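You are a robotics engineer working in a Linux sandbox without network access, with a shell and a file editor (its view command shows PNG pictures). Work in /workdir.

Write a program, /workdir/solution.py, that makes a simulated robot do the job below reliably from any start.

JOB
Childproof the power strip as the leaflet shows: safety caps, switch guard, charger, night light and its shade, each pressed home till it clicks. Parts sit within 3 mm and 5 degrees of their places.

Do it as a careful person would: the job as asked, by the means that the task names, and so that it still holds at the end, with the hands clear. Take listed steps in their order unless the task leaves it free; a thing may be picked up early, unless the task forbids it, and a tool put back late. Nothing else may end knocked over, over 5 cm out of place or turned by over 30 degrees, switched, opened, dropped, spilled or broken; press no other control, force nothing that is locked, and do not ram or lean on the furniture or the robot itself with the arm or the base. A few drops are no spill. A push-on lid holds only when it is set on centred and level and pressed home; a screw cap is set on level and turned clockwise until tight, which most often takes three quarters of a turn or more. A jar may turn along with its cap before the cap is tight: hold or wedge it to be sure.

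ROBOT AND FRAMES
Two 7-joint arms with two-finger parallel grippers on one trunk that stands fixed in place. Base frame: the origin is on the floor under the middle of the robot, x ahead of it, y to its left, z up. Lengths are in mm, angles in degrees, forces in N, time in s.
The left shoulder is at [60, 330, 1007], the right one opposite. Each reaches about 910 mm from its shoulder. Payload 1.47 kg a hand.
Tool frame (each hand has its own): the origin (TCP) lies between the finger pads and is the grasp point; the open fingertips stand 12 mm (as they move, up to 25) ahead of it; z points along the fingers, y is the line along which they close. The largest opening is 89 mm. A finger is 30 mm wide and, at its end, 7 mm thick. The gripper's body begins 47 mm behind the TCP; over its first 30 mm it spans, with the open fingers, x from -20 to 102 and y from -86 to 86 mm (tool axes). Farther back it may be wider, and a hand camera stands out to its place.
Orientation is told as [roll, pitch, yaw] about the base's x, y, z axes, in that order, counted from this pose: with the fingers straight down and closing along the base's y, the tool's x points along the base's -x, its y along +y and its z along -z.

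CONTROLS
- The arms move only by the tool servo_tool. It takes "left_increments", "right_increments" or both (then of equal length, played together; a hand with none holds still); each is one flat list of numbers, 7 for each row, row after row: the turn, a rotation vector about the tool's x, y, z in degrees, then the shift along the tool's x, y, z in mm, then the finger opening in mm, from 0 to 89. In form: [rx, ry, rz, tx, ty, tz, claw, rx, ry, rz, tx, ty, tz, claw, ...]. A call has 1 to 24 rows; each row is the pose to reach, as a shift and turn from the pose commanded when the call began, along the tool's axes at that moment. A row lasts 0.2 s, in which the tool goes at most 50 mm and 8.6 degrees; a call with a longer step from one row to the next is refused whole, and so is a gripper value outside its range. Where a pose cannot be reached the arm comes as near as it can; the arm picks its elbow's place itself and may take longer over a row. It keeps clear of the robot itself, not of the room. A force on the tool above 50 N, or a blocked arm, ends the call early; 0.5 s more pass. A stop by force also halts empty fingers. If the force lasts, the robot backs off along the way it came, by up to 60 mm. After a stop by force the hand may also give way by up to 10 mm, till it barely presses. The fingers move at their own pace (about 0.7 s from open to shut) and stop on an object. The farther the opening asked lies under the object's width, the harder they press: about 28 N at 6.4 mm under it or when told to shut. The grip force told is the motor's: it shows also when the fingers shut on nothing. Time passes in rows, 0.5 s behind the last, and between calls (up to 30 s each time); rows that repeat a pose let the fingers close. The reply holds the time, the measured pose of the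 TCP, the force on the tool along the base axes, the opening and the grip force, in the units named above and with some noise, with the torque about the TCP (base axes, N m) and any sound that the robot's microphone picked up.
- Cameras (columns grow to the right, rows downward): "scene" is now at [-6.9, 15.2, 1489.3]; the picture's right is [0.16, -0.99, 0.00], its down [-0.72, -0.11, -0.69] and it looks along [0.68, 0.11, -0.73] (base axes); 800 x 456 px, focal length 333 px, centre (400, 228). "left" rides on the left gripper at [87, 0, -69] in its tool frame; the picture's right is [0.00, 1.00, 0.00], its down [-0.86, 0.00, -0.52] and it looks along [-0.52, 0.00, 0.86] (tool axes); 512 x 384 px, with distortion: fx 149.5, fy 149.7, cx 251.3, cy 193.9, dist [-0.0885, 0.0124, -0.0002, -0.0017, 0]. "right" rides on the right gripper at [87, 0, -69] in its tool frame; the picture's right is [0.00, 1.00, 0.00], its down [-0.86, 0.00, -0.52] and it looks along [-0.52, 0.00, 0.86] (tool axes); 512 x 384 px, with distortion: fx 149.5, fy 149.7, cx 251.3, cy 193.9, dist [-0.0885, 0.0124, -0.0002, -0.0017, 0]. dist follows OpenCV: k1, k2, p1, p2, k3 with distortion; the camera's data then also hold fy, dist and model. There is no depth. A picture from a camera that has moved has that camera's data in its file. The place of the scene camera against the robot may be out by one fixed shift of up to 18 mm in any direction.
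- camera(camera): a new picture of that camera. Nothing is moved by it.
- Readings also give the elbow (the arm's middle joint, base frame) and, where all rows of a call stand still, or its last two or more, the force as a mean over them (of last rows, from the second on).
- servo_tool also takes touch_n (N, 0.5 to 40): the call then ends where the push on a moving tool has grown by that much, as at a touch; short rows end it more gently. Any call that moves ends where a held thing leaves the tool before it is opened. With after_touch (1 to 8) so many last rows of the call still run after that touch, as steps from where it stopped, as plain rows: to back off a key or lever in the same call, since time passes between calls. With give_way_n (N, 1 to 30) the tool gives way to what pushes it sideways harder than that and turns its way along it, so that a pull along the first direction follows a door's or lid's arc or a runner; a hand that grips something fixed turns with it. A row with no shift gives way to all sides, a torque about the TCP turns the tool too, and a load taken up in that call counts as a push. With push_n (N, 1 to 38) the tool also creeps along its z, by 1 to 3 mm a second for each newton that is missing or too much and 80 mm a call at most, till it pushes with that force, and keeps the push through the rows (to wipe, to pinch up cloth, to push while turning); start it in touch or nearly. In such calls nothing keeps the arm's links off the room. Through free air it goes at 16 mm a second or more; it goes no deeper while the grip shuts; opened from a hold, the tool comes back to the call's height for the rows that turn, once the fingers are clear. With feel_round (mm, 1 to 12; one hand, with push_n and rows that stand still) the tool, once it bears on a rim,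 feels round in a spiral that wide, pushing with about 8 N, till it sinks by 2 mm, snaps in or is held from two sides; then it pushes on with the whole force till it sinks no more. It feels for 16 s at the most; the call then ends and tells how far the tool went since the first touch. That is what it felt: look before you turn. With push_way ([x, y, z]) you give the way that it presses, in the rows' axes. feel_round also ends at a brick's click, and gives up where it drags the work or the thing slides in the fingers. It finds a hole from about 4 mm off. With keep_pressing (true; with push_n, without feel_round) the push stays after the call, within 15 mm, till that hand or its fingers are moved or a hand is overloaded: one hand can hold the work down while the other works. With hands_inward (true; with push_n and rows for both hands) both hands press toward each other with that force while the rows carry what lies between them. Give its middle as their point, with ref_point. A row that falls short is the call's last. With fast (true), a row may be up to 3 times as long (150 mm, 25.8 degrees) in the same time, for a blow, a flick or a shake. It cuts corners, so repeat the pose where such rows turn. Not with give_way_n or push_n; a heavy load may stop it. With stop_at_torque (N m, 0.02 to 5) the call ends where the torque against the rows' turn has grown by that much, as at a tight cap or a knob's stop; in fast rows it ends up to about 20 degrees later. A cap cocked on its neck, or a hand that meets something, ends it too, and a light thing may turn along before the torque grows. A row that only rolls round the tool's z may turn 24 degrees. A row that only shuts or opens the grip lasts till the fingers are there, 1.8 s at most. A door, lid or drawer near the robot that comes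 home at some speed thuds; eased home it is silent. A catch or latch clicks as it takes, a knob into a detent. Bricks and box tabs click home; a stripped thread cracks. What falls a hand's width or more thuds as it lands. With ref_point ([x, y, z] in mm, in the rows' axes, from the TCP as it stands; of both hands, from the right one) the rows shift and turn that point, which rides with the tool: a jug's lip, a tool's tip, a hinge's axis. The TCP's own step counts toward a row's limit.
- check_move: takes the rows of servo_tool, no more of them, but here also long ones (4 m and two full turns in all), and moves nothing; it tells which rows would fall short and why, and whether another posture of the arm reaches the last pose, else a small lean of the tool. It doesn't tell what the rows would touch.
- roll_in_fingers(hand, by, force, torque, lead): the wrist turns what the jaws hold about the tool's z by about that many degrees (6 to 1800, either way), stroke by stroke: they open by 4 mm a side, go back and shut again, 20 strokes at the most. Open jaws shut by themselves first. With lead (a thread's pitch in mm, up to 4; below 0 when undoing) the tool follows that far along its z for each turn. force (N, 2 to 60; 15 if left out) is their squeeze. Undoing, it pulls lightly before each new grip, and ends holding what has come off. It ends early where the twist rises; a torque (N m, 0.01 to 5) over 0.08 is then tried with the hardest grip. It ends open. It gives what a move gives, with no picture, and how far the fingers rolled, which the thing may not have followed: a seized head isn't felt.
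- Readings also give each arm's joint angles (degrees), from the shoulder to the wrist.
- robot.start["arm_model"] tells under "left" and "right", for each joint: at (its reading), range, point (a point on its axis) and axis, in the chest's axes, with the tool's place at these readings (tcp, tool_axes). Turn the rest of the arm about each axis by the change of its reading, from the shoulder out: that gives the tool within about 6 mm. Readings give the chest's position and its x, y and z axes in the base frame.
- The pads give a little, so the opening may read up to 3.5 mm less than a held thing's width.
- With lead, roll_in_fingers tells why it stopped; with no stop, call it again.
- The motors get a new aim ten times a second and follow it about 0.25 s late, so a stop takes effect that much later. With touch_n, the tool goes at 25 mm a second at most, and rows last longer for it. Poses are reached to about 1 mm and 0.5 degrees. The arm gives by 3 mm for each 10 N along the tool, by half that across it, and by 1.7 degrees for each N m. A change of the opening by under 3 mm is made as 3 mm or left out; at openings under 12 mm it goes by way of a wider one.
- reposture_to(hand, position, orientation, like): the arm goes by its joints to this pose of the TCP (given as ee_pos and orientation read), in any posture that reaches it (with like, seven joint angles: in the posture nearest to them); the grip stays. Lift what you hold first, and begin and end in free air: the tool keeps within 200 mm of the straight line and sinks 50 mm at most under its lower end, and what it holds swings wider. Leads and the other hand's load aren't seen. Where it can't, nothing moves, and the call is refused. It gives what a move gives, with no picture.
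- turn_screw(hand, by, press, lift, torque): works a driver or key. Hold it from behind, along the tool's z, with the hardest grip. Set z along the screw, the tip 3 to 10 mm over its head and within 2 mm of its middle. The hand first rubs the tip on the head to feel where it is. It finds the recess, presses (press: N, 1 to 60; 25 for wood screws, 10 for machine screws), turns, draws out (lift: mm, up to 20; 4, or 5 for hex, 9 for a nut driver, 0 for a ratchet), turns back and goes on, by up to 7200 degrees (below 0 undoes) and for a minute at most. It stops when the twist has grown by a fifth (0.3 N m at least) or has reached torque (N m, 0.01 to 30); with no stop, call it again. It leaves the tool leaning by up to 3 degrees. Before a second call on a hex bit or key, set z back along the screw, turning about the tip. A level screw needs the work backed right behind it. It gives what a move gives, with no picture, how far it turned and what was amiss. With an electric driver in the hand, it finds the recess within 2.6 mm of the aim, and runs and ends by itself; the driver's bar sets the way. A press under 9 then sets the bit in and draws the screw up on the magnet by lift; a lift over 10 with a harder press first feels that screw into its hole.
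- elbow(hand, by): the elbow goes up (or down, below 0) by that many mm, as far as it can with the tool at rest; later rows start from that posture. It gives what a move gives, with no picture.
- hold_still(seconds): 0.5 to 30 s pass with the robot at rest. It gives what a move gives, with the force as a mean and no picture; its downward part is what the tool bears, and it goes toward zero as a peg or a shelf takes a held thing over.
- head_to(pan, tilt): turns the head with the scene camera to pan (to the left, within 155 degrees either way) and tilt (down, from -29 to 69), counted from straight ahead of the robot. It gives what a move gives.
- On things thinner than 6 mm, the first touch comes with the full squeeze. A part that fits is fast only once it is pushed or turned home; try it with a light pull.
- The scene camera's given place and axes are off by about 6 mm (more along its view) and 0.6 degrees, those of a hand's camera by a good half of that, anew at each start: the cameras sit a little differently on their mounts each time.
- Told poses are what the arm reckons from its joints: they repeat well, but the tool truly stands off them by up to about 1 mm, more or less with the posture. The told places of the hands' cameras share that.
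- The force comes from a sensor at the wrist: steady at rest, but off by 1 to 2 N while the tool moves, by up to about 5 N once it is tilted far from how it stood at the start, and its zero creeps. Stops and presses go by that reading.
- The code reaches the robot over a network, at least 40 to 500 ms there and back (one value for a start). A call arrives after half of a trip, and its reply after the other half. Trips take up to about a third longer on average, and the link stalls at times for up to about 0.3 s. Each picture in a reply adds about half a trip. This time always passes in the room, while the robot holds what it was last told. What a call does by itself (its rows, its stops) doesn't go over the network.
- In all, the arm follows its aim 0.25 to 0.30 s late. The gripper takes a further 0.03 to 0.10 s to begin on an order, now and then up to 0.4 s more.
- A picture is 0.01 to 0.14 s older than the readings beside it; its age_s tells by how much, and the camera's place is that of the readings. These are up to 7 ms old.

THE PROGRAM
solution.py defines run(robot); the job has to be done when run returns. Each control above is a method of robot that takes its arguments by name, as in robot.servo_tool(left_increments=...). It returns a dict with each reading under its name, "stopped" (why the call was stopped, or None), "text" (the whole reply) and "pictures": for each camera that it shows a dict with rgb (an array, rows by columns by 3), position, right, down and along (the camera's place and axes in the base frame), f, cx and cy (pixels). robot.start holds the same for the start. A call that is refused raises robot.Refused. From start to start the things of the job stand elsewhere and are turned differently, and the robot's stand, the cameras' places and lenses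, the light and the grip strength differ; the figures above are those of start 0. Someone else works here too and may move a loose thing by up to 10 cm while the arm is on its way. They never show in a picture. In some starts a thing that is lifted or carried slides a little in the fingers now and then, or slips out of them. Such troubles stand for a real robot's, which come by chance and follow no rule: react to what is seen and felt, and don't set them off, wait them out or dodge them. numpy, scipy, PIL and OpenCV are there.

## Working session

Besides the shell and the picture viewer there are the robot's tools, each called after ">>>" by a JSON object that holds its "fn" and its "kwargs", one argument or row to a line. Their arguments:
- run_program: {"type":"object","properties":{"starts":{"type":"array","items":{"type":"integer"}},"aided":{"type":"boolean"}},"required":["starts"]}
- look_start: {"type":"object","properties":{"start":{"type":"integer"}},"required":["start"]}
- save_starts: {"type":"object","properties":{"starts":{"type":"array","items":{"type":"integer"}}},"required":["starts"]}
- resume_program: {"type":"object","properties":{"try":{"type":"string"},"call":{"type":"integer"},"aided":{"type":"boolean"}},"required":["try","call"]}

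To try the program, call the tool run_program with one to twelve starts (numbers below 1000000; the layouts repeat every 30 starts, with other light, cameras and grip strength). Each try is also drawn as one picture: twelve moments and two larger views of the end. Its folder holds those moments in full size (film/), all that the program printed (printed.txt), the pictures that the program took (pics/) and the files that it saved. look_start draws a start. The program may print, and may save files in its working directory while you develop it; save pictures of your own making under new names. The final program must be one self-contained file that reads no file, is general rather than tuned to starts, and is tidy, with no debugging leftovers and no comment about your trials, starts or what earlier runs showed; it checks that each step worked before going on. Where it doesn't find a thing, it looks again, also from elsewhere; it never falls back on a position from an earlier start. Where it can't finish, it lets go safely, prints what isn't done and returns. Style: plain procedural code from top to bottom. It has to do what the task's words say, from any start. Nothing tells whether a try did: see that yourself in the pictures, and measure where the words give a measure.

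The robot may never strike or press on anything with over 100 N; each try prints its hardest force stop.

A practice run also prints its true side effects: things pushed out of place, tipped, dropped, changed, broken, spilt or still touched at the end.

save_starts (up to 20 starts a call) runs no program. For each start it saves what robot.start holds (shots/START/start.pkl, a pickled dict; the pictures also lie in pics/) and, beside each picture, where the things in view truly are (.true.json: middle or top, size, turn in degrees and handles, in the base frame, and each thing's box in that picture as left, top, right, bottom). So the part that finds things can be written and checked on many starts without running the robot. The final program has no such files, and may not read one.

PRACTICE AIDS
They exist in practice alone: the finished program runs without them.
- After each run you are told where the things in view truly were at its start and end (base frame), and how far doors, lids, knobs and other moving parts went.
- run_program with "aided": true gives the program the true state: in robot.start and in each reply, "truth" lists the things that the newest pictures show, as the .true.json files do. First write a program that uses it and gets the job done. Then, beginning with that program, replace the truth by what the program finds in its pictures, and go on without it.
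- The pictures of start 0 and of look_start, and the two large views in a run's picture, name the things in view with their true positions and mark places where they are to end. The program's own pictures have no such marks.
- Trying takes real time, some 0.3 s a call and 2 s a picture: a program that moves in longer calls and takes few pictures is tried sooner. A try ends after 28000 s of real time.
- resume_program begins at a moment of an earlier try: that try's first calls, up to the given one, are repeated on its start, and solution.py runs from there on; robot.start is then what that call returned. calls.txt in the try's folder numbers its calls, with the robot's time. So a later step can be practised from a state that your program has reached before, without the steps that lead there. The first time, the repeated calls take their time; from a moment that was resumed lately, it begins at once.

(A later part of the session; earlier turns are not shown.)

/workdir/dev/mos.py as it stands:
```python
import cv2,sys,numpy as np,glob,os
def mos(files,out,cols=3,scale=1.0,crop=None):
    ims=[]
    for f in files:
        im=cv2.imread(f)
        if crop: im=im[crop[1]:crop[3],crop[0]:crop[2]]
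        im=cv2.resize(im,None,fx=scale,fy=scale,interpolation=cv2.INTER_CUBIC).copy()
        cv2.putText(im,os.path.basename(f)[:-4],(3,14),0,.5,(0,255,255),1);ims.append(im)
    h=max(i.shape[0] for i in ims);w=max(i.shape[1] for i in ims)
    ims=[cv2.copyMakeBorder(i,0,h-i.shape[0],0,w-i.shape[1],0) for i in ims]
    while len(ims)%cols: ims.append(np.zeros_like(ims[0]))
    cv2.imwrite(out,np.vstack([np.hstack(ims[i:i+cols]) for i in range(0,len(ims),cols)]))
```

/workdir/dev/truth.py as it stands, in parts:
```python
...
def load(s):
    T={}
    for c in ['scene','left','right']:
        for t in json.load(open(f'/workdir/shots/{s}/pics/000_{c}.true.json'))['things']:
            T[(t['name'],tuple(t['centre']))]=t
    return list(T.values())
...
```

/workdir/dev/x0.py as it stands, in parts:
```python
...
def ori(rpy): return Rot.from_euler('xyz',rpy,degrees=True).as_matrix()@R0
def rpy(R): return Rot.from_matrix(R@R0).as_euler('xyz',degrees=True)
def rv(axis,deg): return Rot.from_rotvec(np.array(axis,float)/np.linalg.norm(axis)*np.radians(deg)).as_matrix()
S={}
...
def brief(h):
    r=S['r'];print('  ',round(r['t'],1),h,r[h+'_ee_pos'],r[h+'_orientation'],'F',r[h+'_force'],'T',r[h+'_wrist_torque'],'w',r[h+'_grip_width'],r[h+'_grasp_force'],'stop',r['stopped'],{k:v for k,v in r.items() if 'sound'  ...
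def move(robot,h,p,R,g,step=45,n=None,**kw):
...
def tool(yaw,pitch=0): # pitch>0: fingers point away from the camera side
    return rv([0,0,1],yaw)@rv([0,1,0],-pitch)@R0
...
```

View /workdir/pics/a.png

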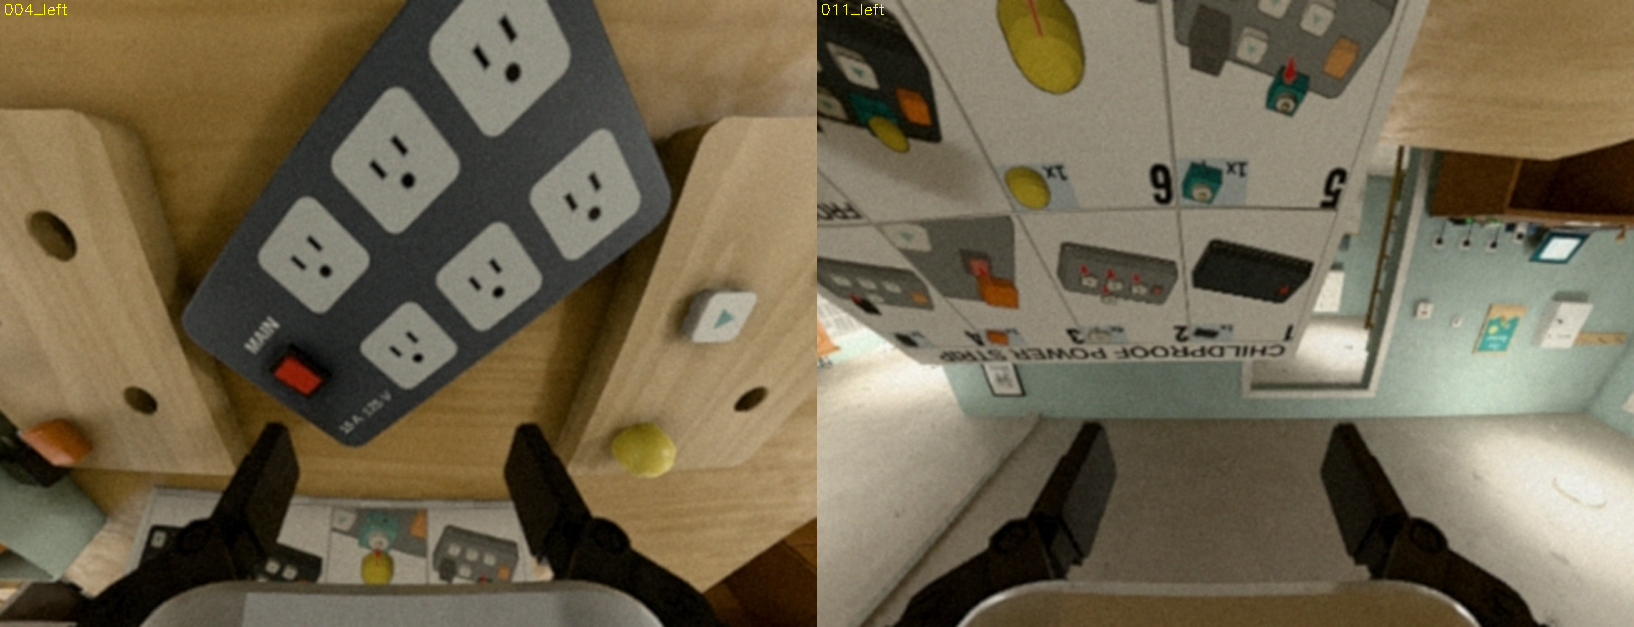

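View /workdir/pics/b.png

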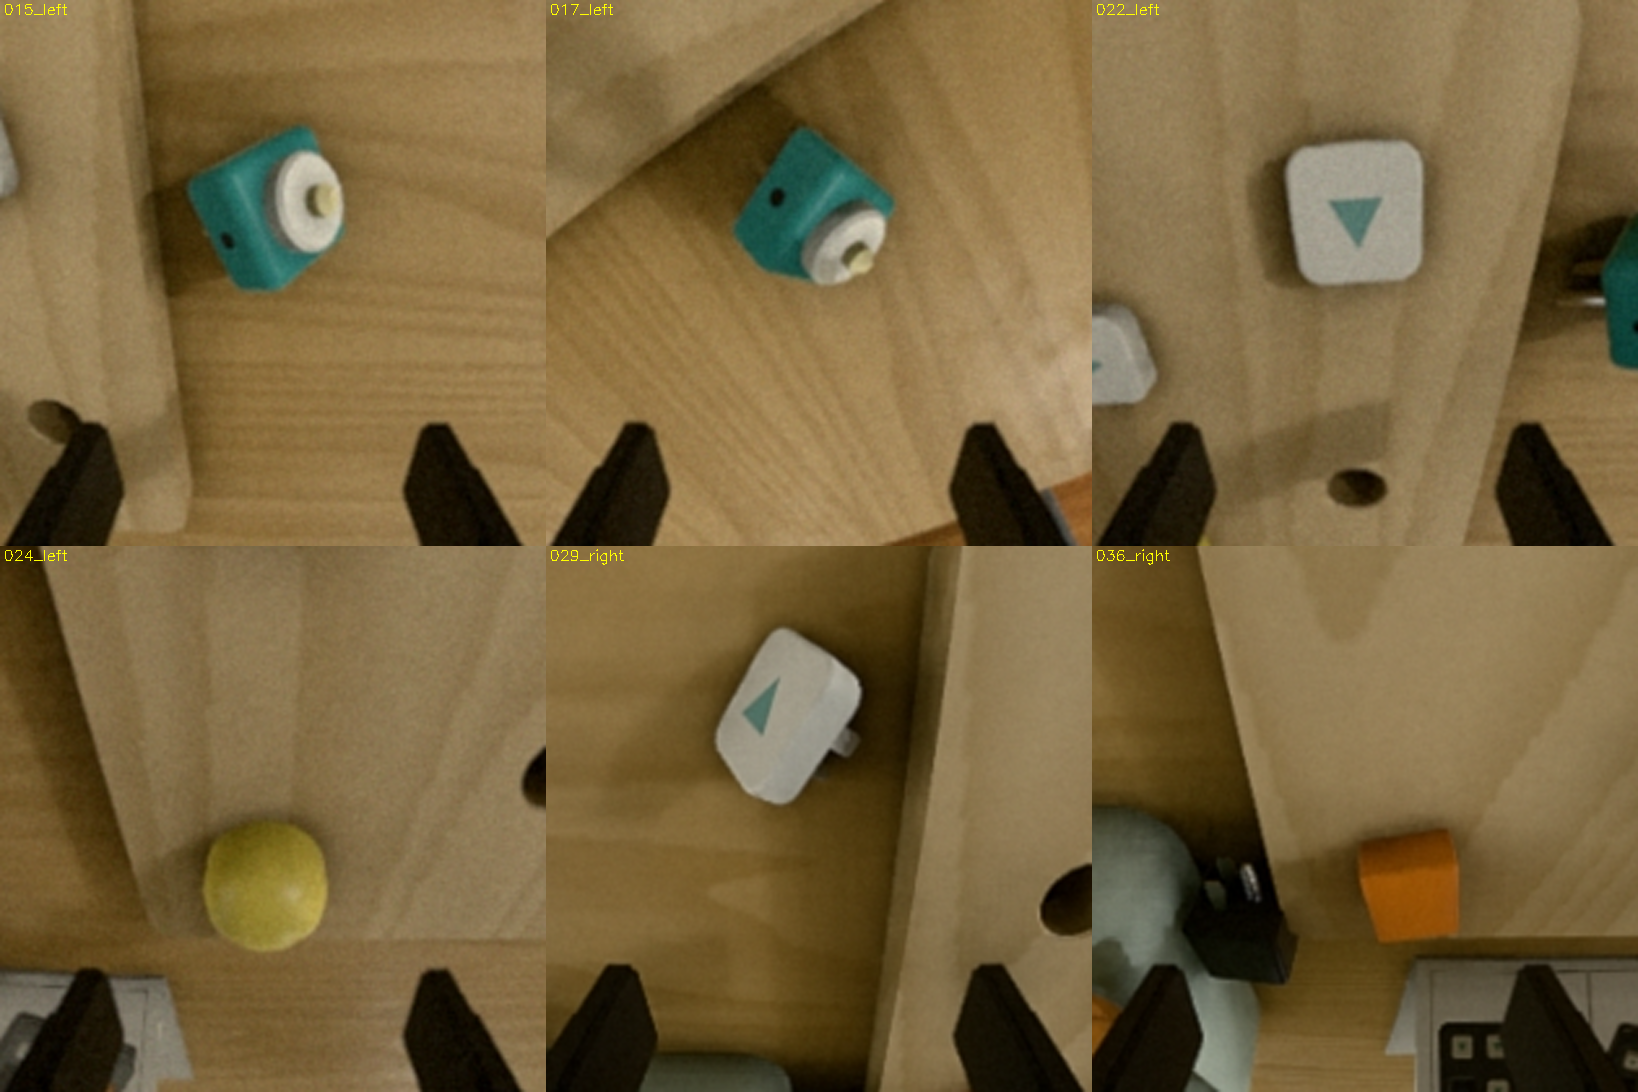

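```bash
cd /workdir; python3 - <<'E'
import pickle,numpy as np
from scipy.spatial.transform import Rotation as Rot
np.set_printoptions(precision=3,suppress=True)
for s in (0,5):
  M=pickle.load(open(f'shots/{s}/start.pkl','rb'))['arm_model']
  for h in ('left','right'):
    m=M[h];P=np.array(m['point']+[m['tcp']]);A=np.array(m['axis']);Rt=np.array(m['tool_axes']).T
    for i in range(7):
        R=Rot.from_rotvec(-A[i]/np.linalg.norm(A[i])*np.radians(m['at'][i])).as_matrix()
        P[i+1:]=(P[i+1:]-P[i])@R.T+P[i];A[i+1:]=A[i+1:]@R.T;Rt=R@Rt
    print(h,m['range']);print(np.hstack([P[:7],A]).round(2).tolist(),P[7],Rt.round(2).tolist())
E
grep -o "joints allow[^\\]*" runs/004_start0/printed.txt
```

```text
left [[-175.0, 175.0], [-116.0, 118.0], [-175.0, 175.0], [-3.0, 181.0], [-175.0, 175.0], [-95.0, 178.0], [-175.0, 175.0]]
[[60.0, 330.0, 0.0, 0.0, 0.0, -1.0], [60.0, 330.0, 0.0, 0.0, 1.0, 0.0], [59.98, 329.99, 293.06, 0.0, 0.0, -1.0], [112.5, 330.02, 292.97, 0.0, 1.0, 0.0], [35.04, 329.94, 635.46, -0.0, -0.0, -1.0], [35.04, 329.94, 635.46, 0.0, 1.0, -0.0], [-40.98, 329.98, 732.45, -0.0, 0.0, -1.0]] [-40.962 329.951 882.25 ] [[-1.0, 0.0, 0.0], [-0.0, -1.0, -0.0], [0.0, -0.0, 1.0]]
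right [[-175.0, 175.0], [-116.0, 118.0], [-175.0, 175.0], [-3.0, 181.0], [-175.0, 175.0], [-95.0, 178.0], [-175.0, 175.0]]
[[60.0, -330.0, 0.0, 0.0, 0.0, 1.0], [60.0, -330.0, 0.0, -0.0, 1.0, 0.0], [59.96, -330.0, 293.03, -0.0, -0.0, 1.0], [112.52, -330.0, 292.98, 0.0, 1.0, -0.0], [35.08, -330.05, 635.5, 0.0, -0.0, 1.0], [35.08, -330.05, 635.5, 0.0, 1.0, -0.0], [-40.85, -329.98, 732.46, 0.0, 0.0, 1.0]] [ -40.76  -329.932  882.259] [[-1.0, -0.0, 0.0], [0.0, -1.0, 0.0], [0.0, 0.0, 1.0]]
left [[-175.0, 175.0], [-116.0, 118.0], [-175.0, 175.0], [-3.0, 181.0], [-175.0, 175.0], [-95.0, 178.0], [-175.0, 175.0]]
[[60.0, 330.0, 0.0, 0.0, 0.0, -1.0], [60.0, 330.0, 0.0, -0.0, 1.0, 0.0], [59.99, 329.96, 293.02, 0.0, 0.0, -1.0], [112.48, 330.02, 293.06, -0.0, 1.0, -0.0], [35.04, 330.03, 635.62, 0.0, -0.0, -1.0], [35.04, 330.03, 635.62, -0.0, 1.0, -0.0], [-40.95, 330.01, 732.65, -0.0, -0.0, -1.0]] [-40.976 329.954 882.449] [[-1.0, -0.0, 0.0], [0.0, -1.0, 0.0], [0.0, 0.0, 1.0]]
right [[-175.0, 175.0], [-116.0, 118.0], [-175.0, 175.0], [-3.0, 181.0], [-175.0, 175.0], [-95.0, 178.0], [-175.0, 175.0]]
[[60.0, -330.0, 0.0, 0.0, 0.0, 1.0], [60.0, -330.0, 0.0, -0.0, 1.0, 0.0], [59.98, -329.97, 293.02, 0.0, 0.0, 1.0], [112.46, -330.01, 293.0, 0.0, 1.0, 0.0], [35.03, -329.96, 635.56, 0.0, -0.0, 1.0], [35.03, -329.96, 635.56, -0.0, 1.0, 0.0], [-41.03, -330.02, 732.5, 0.0, -0.0, 1.0]] [ -41.085 -330.018  882.298] [[-1.0, 0.0, 0.0], [-0.0, -1.0, -0.0], [0.0, -0.0, 1.0]]
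joints allow a turn about the tool's z of: [0.0, -360.0]
joints allow a turn about the tool's z of": [0.0, -360.0], 'chest position': [-0.1, -0.1, 1007.1], 'chest axes': [[1.0, -0.0001, 0.0], [0.0001, 1.0, 0.0], [0.0, 0.0, 1.0]], 'head pan, tilt': [9.1, 46.7], 'truth': [{'name': 'power strip', 'centre': [674.0, 121.0, 767.0], 'size': [236.0, 140.0, 55.0], 'yaw': 134.0, 'tilt': 0, 'foot_top_z': [740.0, 795.0]}, {'name': 'outlet safety cap', 'centre': [655.0, 415.0, 761.0], 'size': [34.0, 36.0, 31.0], 'yaw': -86.0, 'tilt': 0, 'foot_top_z': [746.0, 777.0]}, {'name': 'outlet safety cap', 'centre': [700.0, 325.0, 761.0], 'size': [34.0, 36.0, 31.0], 'yaw': 3.0, 'tilt': 0, 'foot_top_z': [746.0, 777.0]}, {'name': 'outlet safety cap', 'centre': [857.0, -7.0, 752.0], 'size': [34.0, 36.0, 31.0], 'yaw': -30.0, 'tilt': 55, 'foot_top_z': [728.0, 776.0]}, {'name': 'outlet safety cap', 'centre': [654.0, -262.0, 752.0], 'size': [34.0, 36.0, 31.0], 'yaw': 56.0, 'tilt': 57, 'foot_top_z': [729.0, 775.0]}, {'name': 'switch guard', 'centre': [815.0, -180.0, 775.0], 'size': [30.0, 38.0, 18.0], 'yaw': -78.0, 'tilt': 0, 'foot_top_z': [766.0, 784.0]}, {'name': 'wall charger', 'centre': [847.0, -249.0, 761.0], 'size': [38.0, 40.0, 62.0], 'yaw': -88.0, 'tilt': 90, 'foot_top_z': [740.0, 782.0]}, {'name': 'plug-in night light', 'centre': [680.0, 515.0, 762.0], 'size': [42.0, 44.0, 59.0], 'yaw': 23.0, 'tilt': 46, 'foot_top_z': [726.0, 799.0]}, {'name': 'night light shade', 'centre': [815.0, 320.0, 782.0], 'size': [42.0, 42.0, 33.0], 'yaw': -90.0, 'tilt': 0, 'foot_top_z': [766.0, 799.0]}, {'name': 'left plug parts board', 'centre': [730.0, 370.0, 753.0], 'size': [200.0, 260.0, 26.0], 'yaw': -90.0, 'tilt': 0, 'foot_top_z': [740.0, 766.0]}, {'name': 'right plug parts board', 'centre': [730.0, -130.0, 753.0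], 'size': [200.0, 260.0, 26.0], 'yaw': -90.0, 'tilt': 0, 'foot_top_z': [740.0, 766.0]}, {'name': 'power strip leaflet', 'centre': [1019.0, 43.0, 873.0], 'size': [420.0, 193.0, 265.0], 'yaw': -92.0, 'tilt': 0, 'foot_top_z': [740.0, 1005.0]}], 'pictures': []}
```

```bash
cd /workdir; cat > dev/kin0.py <<'E'
SH={'left':np.array([60.,330,1007]),'right':np.array([60.,-330,1007])}
LO=np.array([-175,-116,-175,-3,-175,-95,-175.]);HI=np.array([175,118,175,181,175,178,175.])
def Ry(a):
    c,s=np.cos(a),np.sin(a);o=np.zeros_like(c)
    return np.stack([c,o,s,o,o+1,o,-s,o,c],-1).reshape(np.shape(a)+(3,3))
def Rz(a):
    c,s=np.cos(a),np.sin(a);o=np.zeros_like(c)
    return np.stack([c,-s,o,s,c,o,o,o,o+1],-1).reshape(np.shape(a)+(3,3))
def ik(h,p,R):
    q7=np.radians(np.arange(-171,172,3.))
    R6=R@np.diag([-1.,-1,1])@Rz(-q7)
    W=p-R6@np.array([-76,0,246.8]);v=W-SH[h];d=np.linalg.norm(v,axis=1);u=v/d[:,None]
    c=(d*d-297.67**2-351.16**2)/(2*297.67*351.16)
    q4=np.arccos(np.clip(c,-1,1))+np.radians(22.91)
    e=np.array([52.5,0,293])+Ry(q4)@np.array([-77.5,0,342.5]);be=np.arctan2(e[:,0],e[:,2])
    y6=R6[:,:,1];uy=(u*y6).sum(1);e1=y6-uy[:,None]*u;n1=np.linalg.norm(e1,axis=1)+1e-9;e1/=n1[:,None];e2=np.cross(u,e1)
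    cf=-uy/np.tan(q4-be)/n1;ok=(abs(c)<1)&(abs(cf)<=1);cf=np.clip(cf,-1,1)
    Q=[];El=[];Ws=[]
    for s in(1,-1):
        m=cf[:,None]*e1+s*np.sqrt(1-cf*cf)[:,None]*e2
        R3=np.stack([m,np.cross(u,m),u],-1)@Ry(-be)
        A=np.swapaxes(R3@Ry(q4),1,2)@R6
        q5=np.arctan2(-A[:,0,1],A[:,1,1]);q6=np.arctan2(-A[:,2,0],A[:,2,2])
        for t in(1,-1):
            q2=t*np.arccos(np.clip(R3[:,2,2],-1,1));q1=np.arctan2(t*R3[:,1,2],t*R3[:,0,2]);q3=np.arctan2(t*R3[:,2,1],-t*R3[:,2,0])
            q=np.degrees(np.stack([q1,q2,q3,q4,q5,q6,q7],1))
            if h=='left': q[:,::2]*=-1
            k=ok&(q>LO+3).all(1)&(q<HI-3).all(1)
            Q.append(q[k]);El.append((SH[h]+R3@np.array([52.5,0,293]))[k]);Ws.append(W[k])
    return np.vstack(Q),np.vstack(El),np.vstack(Ws)
def best(h,p,R):
    Q,E,W=ik(h,np.array(p,float),R)
    if not len(Q): return None
    sg=1 if h=='left' else -1
    want=SH[h]+np.array([0,sg*150,260])
    c=np.linalg.norm(E-want,axis=1)/100+((Q/np.array([90,200,90,1e9,110,200,140]))**2).sum(1)
    return Q[c.argmin()]
def go(robot,h,p,R):
    q=best(h,p,R)
    try:
        S['r']=robot.reposture_to(hand=h,position=[float(x) for x in p],orientation=[float(x) for x in rpy(R)],**({} if q is None else dict(like=[float(x) for x in q])))
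        brief(h);print('     want',None if q is None else q.round(),'got',S['r'][h+'_joint angles']);return True
    except robot.Refused as e:
        print('refused',h,p,rpy(R).round(),q,e);return False
E
cat dev/x0.py dev/kin0.py > dev/t.py; cat >> dev/t.py <<'E'
if __name__=='__main__':
    np.set_printoptions(precision=1,suppress=True,linewidth=150)
    Q,E,W=ik('left',np.array([822.5,320.1,828.4]),ori([-0.2,-14.8,0.1]))
    print(Q[np.abs(Q-[-25.6, 88.2, 95.3, 48.1, -97.7, 81.4, -157.2]).sum(1).argmin()])
    t=time.time()
    for z in (752,800):
      for pit in (0,10,20,30,45,60,75,90):
        for r in range(900,600,-5):
            Q,E,W=ik('right',np.array([60+r,-330,z]),tool(180,-pit))
            if len(Q): break
        print(z,pit,r,best('right',[60+r,-330,z],tool(180,-pit)))
    print(time.time()-t)
E
python3 dev/t.py
```

```text
[ -23.9   95.8  112.9   48.8 -115.1   89.1 -159. ]
752 0 720 [ 0.  73.  -0.  36.9  0.  70.1  0. ]
752 10 765 [ 0.  78.5 -0.  29.4  0.  62.   0. ]
752 20 800 [ 0.  78.4 -0.  33.6  0.  48.   0. ]
752 30 830 [-2.2 80.9  6.7 34.1 -9.  35.2  3. ]
752 45 860 [-1.4 86.   3.6 33.8 -6.5 15.3  3. ]
752 60 865 [-0.6 90.4 -0.3 36.4 -6.1 -6.8  6. ]
752 75 855 [   2.9  110.1 -121.5   23.6    9.   -18.7  114. ]
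752 90 870 [ -5.4  95.9  22.4  24.5 164.7  28.8 171. ]
800 0 720 [ 0.  69.7 -0.  35.   0.  75.2  0. ]
800 10 765 [ 0.  74.1 -0.  29.7  0.  66.2  0. ]
800 20 800 [-2.9 72.7  8.6 36.5 -9.8 51.1  3. ]
800 30 835 [ 0.  77.4 -0.  32.6  0.  40.   0. ]
800 45 870 [ 0.  83.5 -0.  30.2  0.  21.2  0. ]
800 60 880 [-0.6 87.2  0.8 34.  -4.  -1.2  3. ]
800 75 865 [  0.   92.2  -0.   36.3   0.  -23.5   0. ]
800 90 880 [-12.2  95.6  53.9  25.1 147.   21.7 156. ]
0.12470340728759766
```

```bash
cd /workdir; cat dev/x0.py dev/kin0.py > solution.py; cat >> solution.py <<'E'
def show(robot,h,c,yaw,z,pitch=0,name=''):
    o='right' if h=='left' else 'left';sg=1 if h=='left' else -1
    Rg=tool(yaw,pitch)
    go(robot,h,[c[0],c[1],900],Rg)
    move(robot,h,[c[0],c[1],z+40],Rg,70)
    print('PIC',name,'before');robot.camera(camera=h)
    move(robot,h,[c[0],c[1],z],Rg,70,step=15)
    move(robot,h,[c[0],c[1],z],Rg,0)
    print('PIC',name,'held');robot.camera(camera=h)
    move(robot,h,[c[0],c[1],900],Rg,0,step=25)
    P=np.array([450,0,950.])
    Rv=np.array([[0,0,1],[sg*1.,0,0],[0,sg*1.,0]]).T
    go(robot,h,P,tool(180+sg*90-sg*180,0))
    for y in (0,90,180,270):
        go(robot,h,P,tool(y+(20 if y==0 else 0),0))
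        if y==0:
            pv=P+[0,0,-5]-Rv@np.array([70,0,25.])
            go(robot,o,pv+[0,-sg*60,0],Rv);move(robot,o,pv,Rv,89)
        print('PIC',name,y);robot.camera(camera=o)
    move(robot,o,pv+[0,-sg*80,0],Rv,89)
    go(robot,h,P+[0,sg*20,0],rv([1,0,0],-sg*80)@tool(180,0))
    move(robot,o,pv+[0,-sg*0,0],Rv,89)
    print('PIC',name,'under');robot.camera(camera=o)
    move(robot,o,pv+[0,-sg*150,0],Rv,89)
    go(robot,h,[c[0],c[1],900],Rg)
    move(robot,h,[c[0],c[1],z+1],Rg,0,step=20)
    move(robot,h,[c[0],c[1],z+1],Rg,70)
    move(robot,h,[c[0],c[1],900],Rg,70)
def run(robot):
    S['r']=robot.start
    go(robot,'right',[400,-400,1000],tool(180))
    show(robot,'left',(649,389),174,780,name='light')
    show(robot,'left',(569,303),180,779,name='cap')
    show(robot,'left',(684,292),177,780,name='shade')
    go(robot,'left',[400,400,1000],tool(180))
    show(robot,'right',(673,-150),182,795,name='charger')
    show(robot,'right',(707,-248),188,780,name='guard')
    go(robot,'left',[400,400,1000],tool(180))
    go(robot,'right',[620,0,900],tool(180))
    for x,y,z,yaw in((540,14,870,180),(620,14,830,180),(580,14,830,180),(705,-70,820,270),(660,14,810,180)):
        go(robot,'right',[x,y,z],tool(yaw));robot.camera(camera='right')
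E
```

```text
(no output)
```

>>> {"fn": "run_program", "kwargs": {
  "starts": [2]
}}

```text
start 2: the program ran to its end; ended at 252 s after 149 calls; force stops 0; side effects: none; picture: runs/005_start2/film.png
truly, at the start (base frame, mm): power strip middle [620.0, 14.0, 767.0], turned 178.0 degrees; outlet safety cap middle [514.0, 214.0, 752.0], turned -156.0 degrees; outlet safety cap middle [569.0, 303.0, 761.0], turned 0.0 degrees; outlet safety cap middle [469.0, -112.0, 752.0], turned -8.0 degrees; outlet safety cap middle [592.0, -235.0, 761.0], turned 178.0 degrees; switch guard middle [707.0, -248.0, 775.0], turned -82.0 degrees; wall charger middle [673.0, -150.0, 777.0], turned -88.0 degrees; plug-in night light middle [649.0, 389.0, 775.0], turned -96.0 degrees; night light shade middle [684.0, 292.0, 782.0], turned -93.0 degrees; left plug parts board middle [601.0, 347.0, 753.0], turned -93.0 degrees
truly, at the end (base frame, mm): power strip middle [620.0, 14.0, 767.0], turned 178.0 degrees; outlet safety cap middle [514.0, 214.0, 752.0], turned -156.0 degrees; outlet safety cap middle [565.0, 303.0, 761.0], turned 0.0 degrees; outlet safety cap middle [469.0, -112.0, 752.0], turned -8.0 degrees; outlet safety cap middle [592.0, -235.0, 761.0], turned 178.0 degrees; switch guard middle [707.0, -248.0, 775.0], turned -82.0 degrees; wall charger middle [674.0, -149.0, 777.0], turned -88.0 degrees; plug-in night light middle [648.0, 389.0, 775.0], turned -96.0 degrees; night light shade middle [681.0, 292.0, 782.0], turned -87.0 degrees; right plug parts board middle [625.0, -192.0, 753.0], turned -94.0 degrees; power strip leaflet middle [935.0, 117.0, 873.0], turned -90.0 degrees; left plug parts board middle [600.0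, 347.0, 753.0], turned -93.0 degrees
-54.] got [-55.1, 23.9, 72.4, 136.7, 83.7, 54.4, -53.9]
   224.9 left [450.3, 25.0, 874.7] [-0.7, 90.0, 89.4] F [-1.0, -2.9, 0.9] T [0.18, 0.01, 0.16] w 88.8 0.1 stop None {}
PIC guard under
   226.7 left [449.0, 175.1, 875.3] [12.7, 90.0, 103.0] F [-0.9, -3.1, 0.6] T [0.13, 0.0, 0.15] w 88.8 0.1 stop None {}
   229.8 right [707.8, -248.4, 900.3] [0.0, -0.1, -172.2] F [0.0, 0.5, 0.4] T [-0.07, 0.0, 0.01] w 30.0 28.4 stop None {}
     want [ -5.  41.  19.  71. -13.  70.   6.] got [-3.8, 41.5, 17.1, 70.3, -11.9, 70.1, 5.5]
   231.7 right [709.2, -247.2, 794.3] [-0.1, 0.3, -171.7] F [-3.8, -0.9, 18.2] T [-0.09, 0.5, 0.03] w 30.0 28.0 stop None {}
   233.6 right [707.6, -246.9, 775.7] [0.1, 0.2, -172.0] F [0.6, -0.4, 11.4] T [-0.32, 0.15, 0.05] w 80.7 9.3 stop None {}
   235.2 right [704.3, -248.3, 833.5] [0.2, -0.4, -172.0] F [-0.3, 0.3, 0.3] T [-0.05, -0.04, 0.0] w 71.3 0.1 stop stopped in row 2 (right hand): the held thing left the tool; the commanded pose is now the measured one {}
   239.2 left [399.9, 400.1, 999.7] [0.0, -0.3, -179.9] F [0.5, -0.2, 0.0] T [0.03, 0.05, -0.01] w 88.8 0.0 stop None {}
     want [ 32. -32. -36. 135. -19.  73.   6.] got [30.5, -31.2, -35.0, 134.8, -18.2, 72.8, 5.3]
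   240.9 right [620.0, 0.7, 901.0] [0.2, -0.1, -179.8] F [0.3, 0.4, 0.1] T [-0.07, 0.04, 0.01] w 71.3 0.0 stop None {}
     want [ 20.  40.  15.  72. -11.  69.  36.] got [19.8, 40.8, 16.5, 71.1, -11.5, 69.8, 36.3]
   242.4 right [540.2, 14.1, 870.6] [0.1, -0.1, -179.8] F [-0.3, 0.0, 0.4] T [-0.01, -0.04, 0.01] w 71.3 0.1 stop None {}
     want [ 21.  30.  17.  95. -10.  57.  42.] got [20.8, 29.7, 18.0, 94.4, -10.5, 57.7, 42.0]
   244.0 right [619.8, 14.3, 829.6] [0.2, -0.3, -179.7] F [-0.2, 0.6, 0.1] T [-0.1, -0.02, 0.02] w 71.3 0.1 stop None {}
     want [ 20.  46.  17.  74. -14.  62.  39.] got [21.5, 46.5, 15.2, 73.4, -12.4, 62.1, 37.7]
   245.5 right [580.4, 14.0, 830.0] [0.1, 0.0, -179.8] F [0.1, 0.2, -0.1] T [-0.02, 0.02, 0.0] w 70.7 0.0 stop None {}
     want [ 19.  39.  19.  86. -15.  57.  42.] got [19.5, 39.4, 18.3, 86.0, -13.9, 56.9, 41.4]
   248.7 right [705.1, -69.6, 820.6] [-0.2, 0.2, -90.2] F [-0.3, 0.2, 0.5] T [-0.03, -0.03, 0.01] w 71.3 0.1 stop None {}
     want [ 15.  57.  13.  56. -12.  68. -63.] got [14.9, 57.3, 13.8, 55.4, -12.3, 68.6, -62.8]
   251.8 right [659.8, 14.0, 810.6] [-0.1, -0.2, -179.9] F [0.1, 0.2, 0.7] T [-0.04, 0.02, 0.0] w 71.3 0.0 stop None {}
     want [25. 56.  8. 59. -7. 66. 33.] got [25.9, 56.0, 7.2, 58.6, -6.4, 65.9, 32.5]
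```

```bash
cd /workdir; grep -v want runs/005_start2/printed.txt | cut -c1-170 | grep -e refused -e "stop s" -e "PIC.*held" -B1 | head -40; python3 - <<'E'
import sys;sys.path.insert(0,'dev')
from mos import *
f=sorted(glob.glob('runs/005_start2/pics/*.png'))[3:]
print([os.path.basename(x)[:-4] for x in f])
mos(f[:35],'pics/a.png',7,1.15,(150,50,350,300))
E
```

```text
   11.9 left [652.4, 389.0, 789.8] [0.0, 0.3, 173.9] F [-6.2, -1.0, 22.6] T [-0.1, 0.57, -0.05] w 42.1 26.3 stop None {}
PIC light held
--
   49.2 left [650.8, 388.5, 782.0] [-0.5, 0.3, 174.1] F [2.4, 1.2, 13.2] T [0.08, 0.12, 0.06] w 71.6 1.3 stop None {}
   50.4 left [646.1, 389.9, 838.5] [0.3, -0.4, 174.1] F [-0.1, -0.1, -0.4] T [0.02, -0.03, 0.0] w 69.7 0.1 stop stopped in row 2 (left hand): the held thing left the tool
--
   54.6 left [569.8, 303.6, 783.9] [0.0, 0.0, 179.9] F [-3.7, -0.4, 9.3] T [-0.04, 0.16, 0.01] w 70.7 2.8 stop None {}
   56.1 left [572.7, 303.3, 789.8] [-0.1, -0.1, -179.3] F [-2.7, 0.1, 5.8] T [-0.02, -0.04, 0.03] w 40.8 0.3 stop stopped in row 1 (left hand): the held thing left the to
PIC cap held
--
   93.1 left [570.5, 303.4, 776.1] [0.1, 0.3, -179.9] F [1.9, -0.9, 15.2] T [0.0, 0.19, -0.01] w 75.6 9.5 stop None {}
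   94.2 left [565.0, 303.3, 847.6] [0.1, -0.6, -179.8] F [0.2, 0.2, -0.5] T [-0.01, 0.01, -0.01] w 69.7 0.0 stop stopped in row 3 (left hand): the held thing left the too
--
   100.5 left [687.3, 291.1, 789.7] [0.0, 0.3, 176.8] F [-5.5, -0.1, 20.4] T [0.08, 0.42, 0.03] w 42.1 27.2 stop None {}
PIC shade held
--
   150.6 right [673.3, -150.2, 795.2] [0.1, -0.1, -178.0] F [-0.1, 0.4, 0.0] T [-0.08, 0.01, 0.01] w 38.1 27.3 stop None {}
PIC charger held
--
   195.8 right [708.0, -247.5, 784.7] [-0.1, 0.1, -171.9] F [-1.7, 0.4, 6.2] T [-0.04, 0.13, 0.02] w 70.5 1.5 stop None {}
   197.8 right [710.1, -245.1, 791.1] [0.0, 0.1, -172.1] F [-0.5, 0.2, 0.9] T [-0.06, -0.02, 0.01] w 30.0 27.5 stop stopped in row 1 (right hand): the held thing left the
PIC guard held
--
   233.6 right [707.6, -246.9, 775.7] [0.1, 0.2, -172.0] F [0.6, -0.4, 11.4] T [-0.32, 0.15, 0.05] w 80.7 9.3 stop None {}
   235.2 right [704.3, -248.3, 833.5] [0.2, -0.4, -172.0] F [-0.3, 0.3, 0.3] T [-0.05, -0.04, 0.0] w 71.3 0.1 stop stopped in row 2 (right hand): the held thing left the 
['005_left', '008_left', '017_right', '019_right', '022_right', '024_right', '029_right', '039_left', '042_left', '050_right', '052_right', '055_right', '057_right', '063_right', '073_left', '076_left', '084_right', '086_right', '089_right', '091_right', '097_right', '108_right', '111_right', '119_left', '121_left', '124_left', '126_left', '131_left', '140_right', '143_right', '150_left', '152_left', '155_left', '157_left', '161_left', '172_right', '174_right', '176_right', '178_right', '180_right']
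```

View /workdir/pics/a.png

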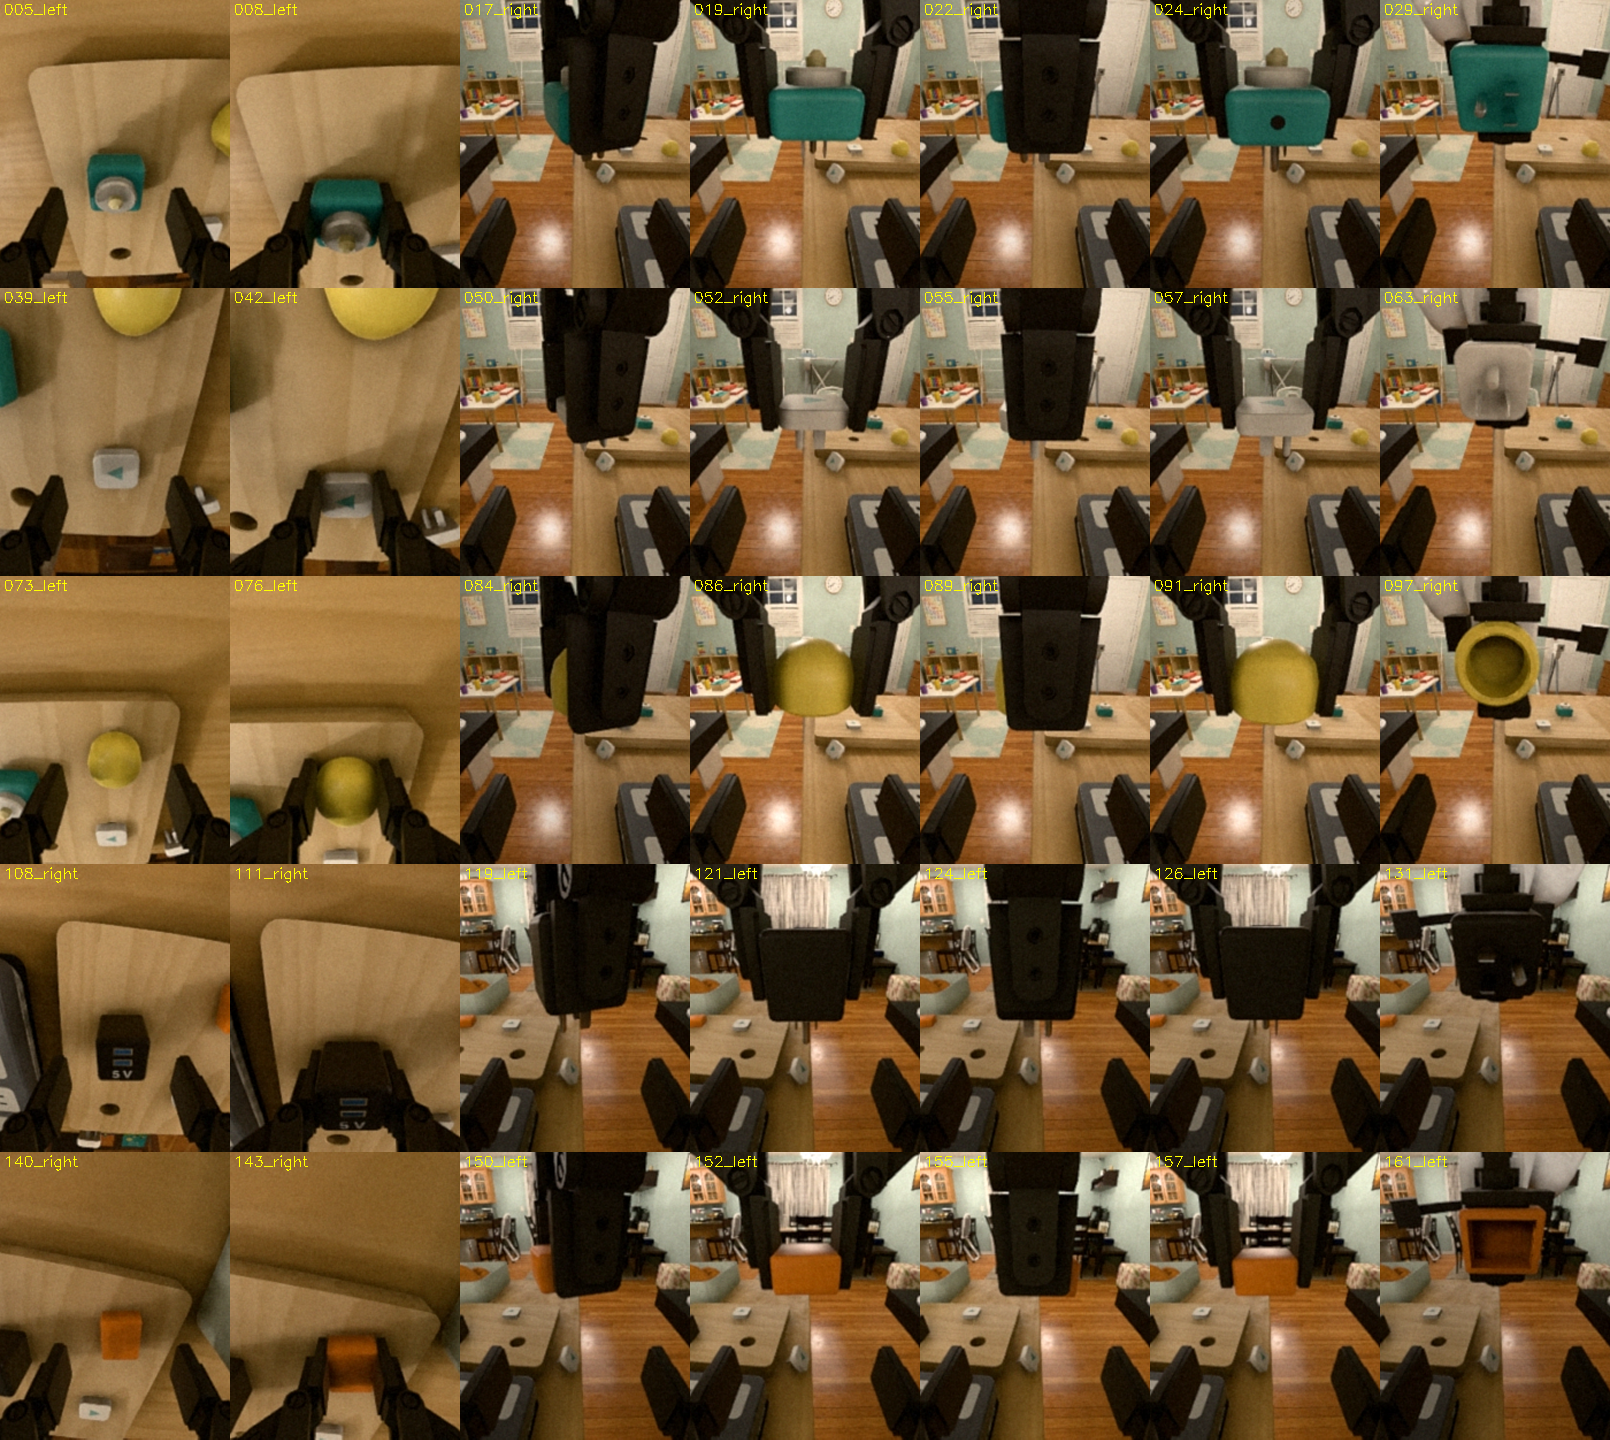

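```bash
cd /workdir; cat > dev/v0.py <<'E'
import cv2,json,numpy as np
def loadpic(f):
    p=json.load(open(f+'.json'));p={k:(np.array(v) if isinstance(v,list) else v) for k,v in p.items()}
    p['rgb']=cv2.imread(f+'.png')[:,:,::-1].copy();return p
def proj(p,X):
    d=X-p['position'];x=d@p['right'];y=d@p['down'];z=d@p['along'];x=x/z;y=y/z
    if 'dist' in p:
        k1,k2,p1,p2,_=p['dist'];r=x*x+y*y;s=1+k1*r+k2*r*r
        x,y=x*s+2*p1*x*y+p2*(r+2*x*x),y*s+p1*(r+2*y*y)+2*p2*x*y
    return np.stack([x*p['f']+p['cx'],y*p.get('fy',p['f'])+p['cy']],-1)
def rect(p,o,u,v,w,h,s,grid=10):
    a,b=np.meshgrid((np.arange(int(w*s))+.5)/s-w/2,h/2-(np.arange(int(h*s))+.5)/s)
    X=np.array(o)+a[...,None]*np.array(u)+b[...,None]*np.array(v)
    m=proj(p,X).astype(np.float32)
    im=cv2.remap(p['rgb'],m[...,0],m[...,1],cv2.INTER_CUBIC)
    return im
def grid(im,s,step=10):
    im=im.copy();h,w=im.shape[:2]
    for i in range(-30,31):
        for j in range(-30,31):
            x=int(w/2+i*step*s);y=int(h/2+j*step*s)
            cv2.circle(im,(x,y),2 if (i==0 or j==0) else 1,(255,0,255),-1)
    return im
E
python3 - <<'E'
import sys;sys.path.insert(0,'dev')
from v0 import *
d='runs/005_start2/pics/'
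a=np.radians(178);u=[np.cos(a),np.sin(a),0];v=[-np.sin(a),np.cos(a),0]
A=[grid(rect(loadpic(d+f),[620,14,786],u,v,260,160,3),3) for f in('172_right','176_right','178_right','180_right')]
cv2.imwrite('pics/a.png',np.vstack([np.hstack(A[:2]),np.hstack(A[2:])])[:,:,::-1])
E
```

```text
(no output)
```

View /workdir/pics/a.png

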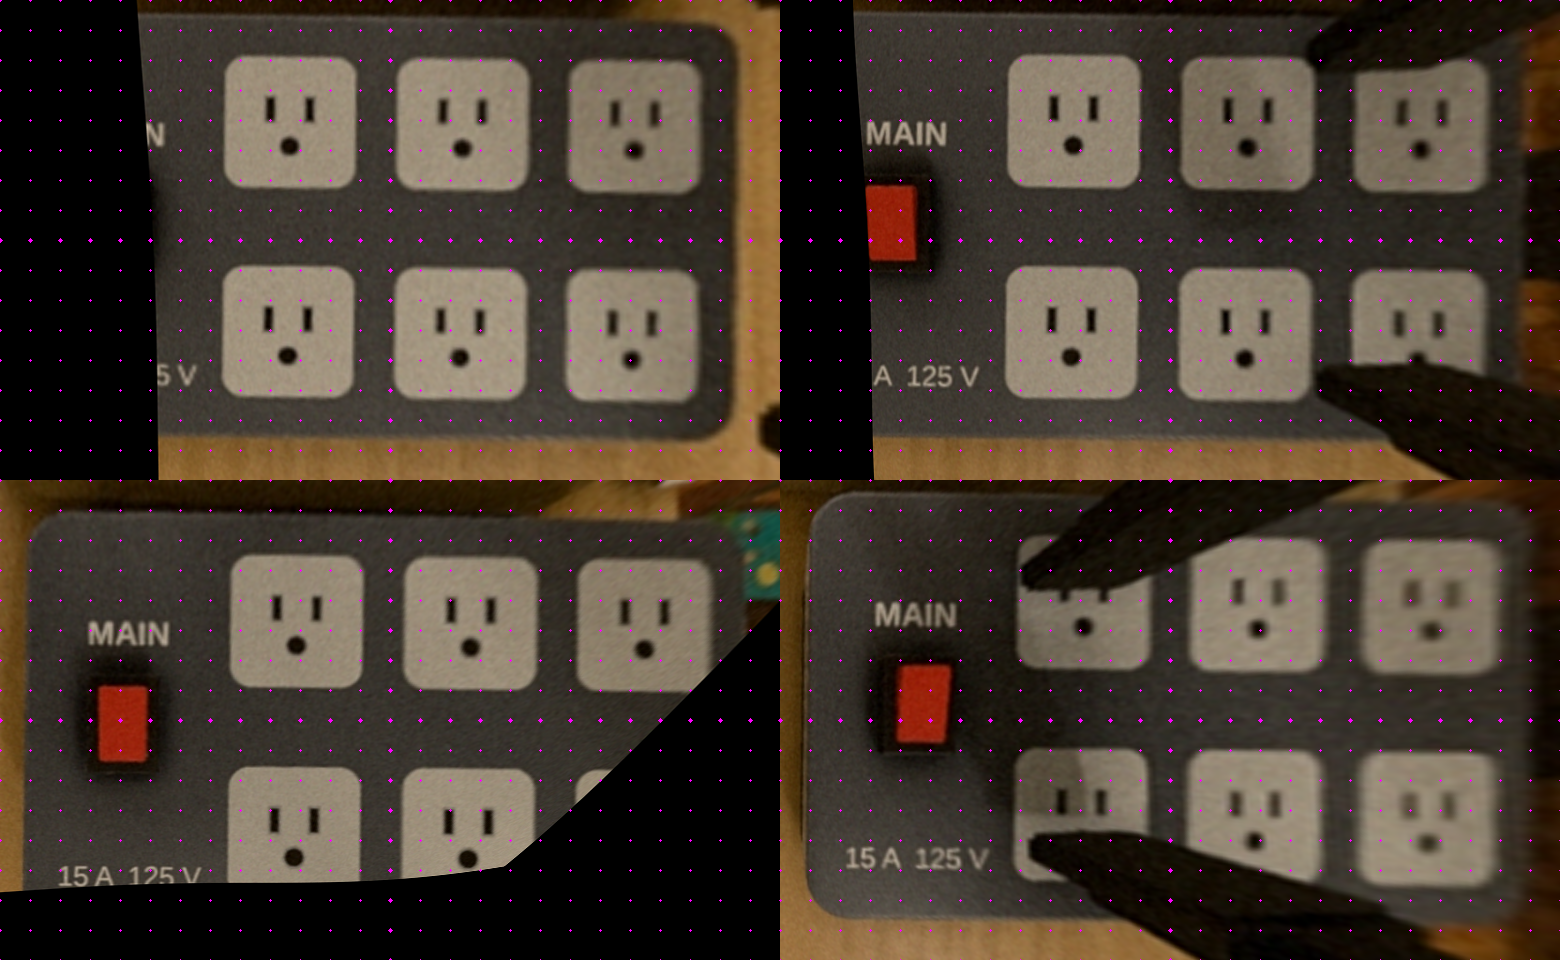

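```bash
cd /workdir; python3 - <<'E'
import sys;sys.path.insert(0,'dev')
from v0 import *
d='runs/005_start2/pics/'
A=[]
for f,y in(('024_right',-22),('057_right',-17),('091_right',0),('126_left',20),('157_left',19)):
    p=loadpic(d+f); u=[1,0,0] if 'right' in f else [-1,0,0]
    im=rect(p,[450,y,940],u,[0,0,1],64,90,5); im=(255*(im/255.)**.6).astype(np.uint8)
    A.append(grid(im,5))
B=[]
for f in('029_right','063_right','097_right','131_left','161_left'):
    p=loadpic(d+f); sg=1 if 'right' in f else -1
    zt=np.array([0,-sg*np.sin(np.radians(80)),-np.cos(np.radians(80))]);xt=np.array([1,0,0.]);yt=np.cross(zt,xt)
    o=np.array([450,sg*20,950])+zt*(24 if 'charg' not in f else 29)
    im=rect(p,o,xt*sg,yt*sg,64,64,5); im=(255*(im/255.)**.6).astype(np.uint8)
    B.append(grid(im,5))
cv2.imwrite('pics/a.png',np.vstack([np.hstack(A),np.hstack(B)])[:,:,::-1])
E
```

```text
(no output)
```

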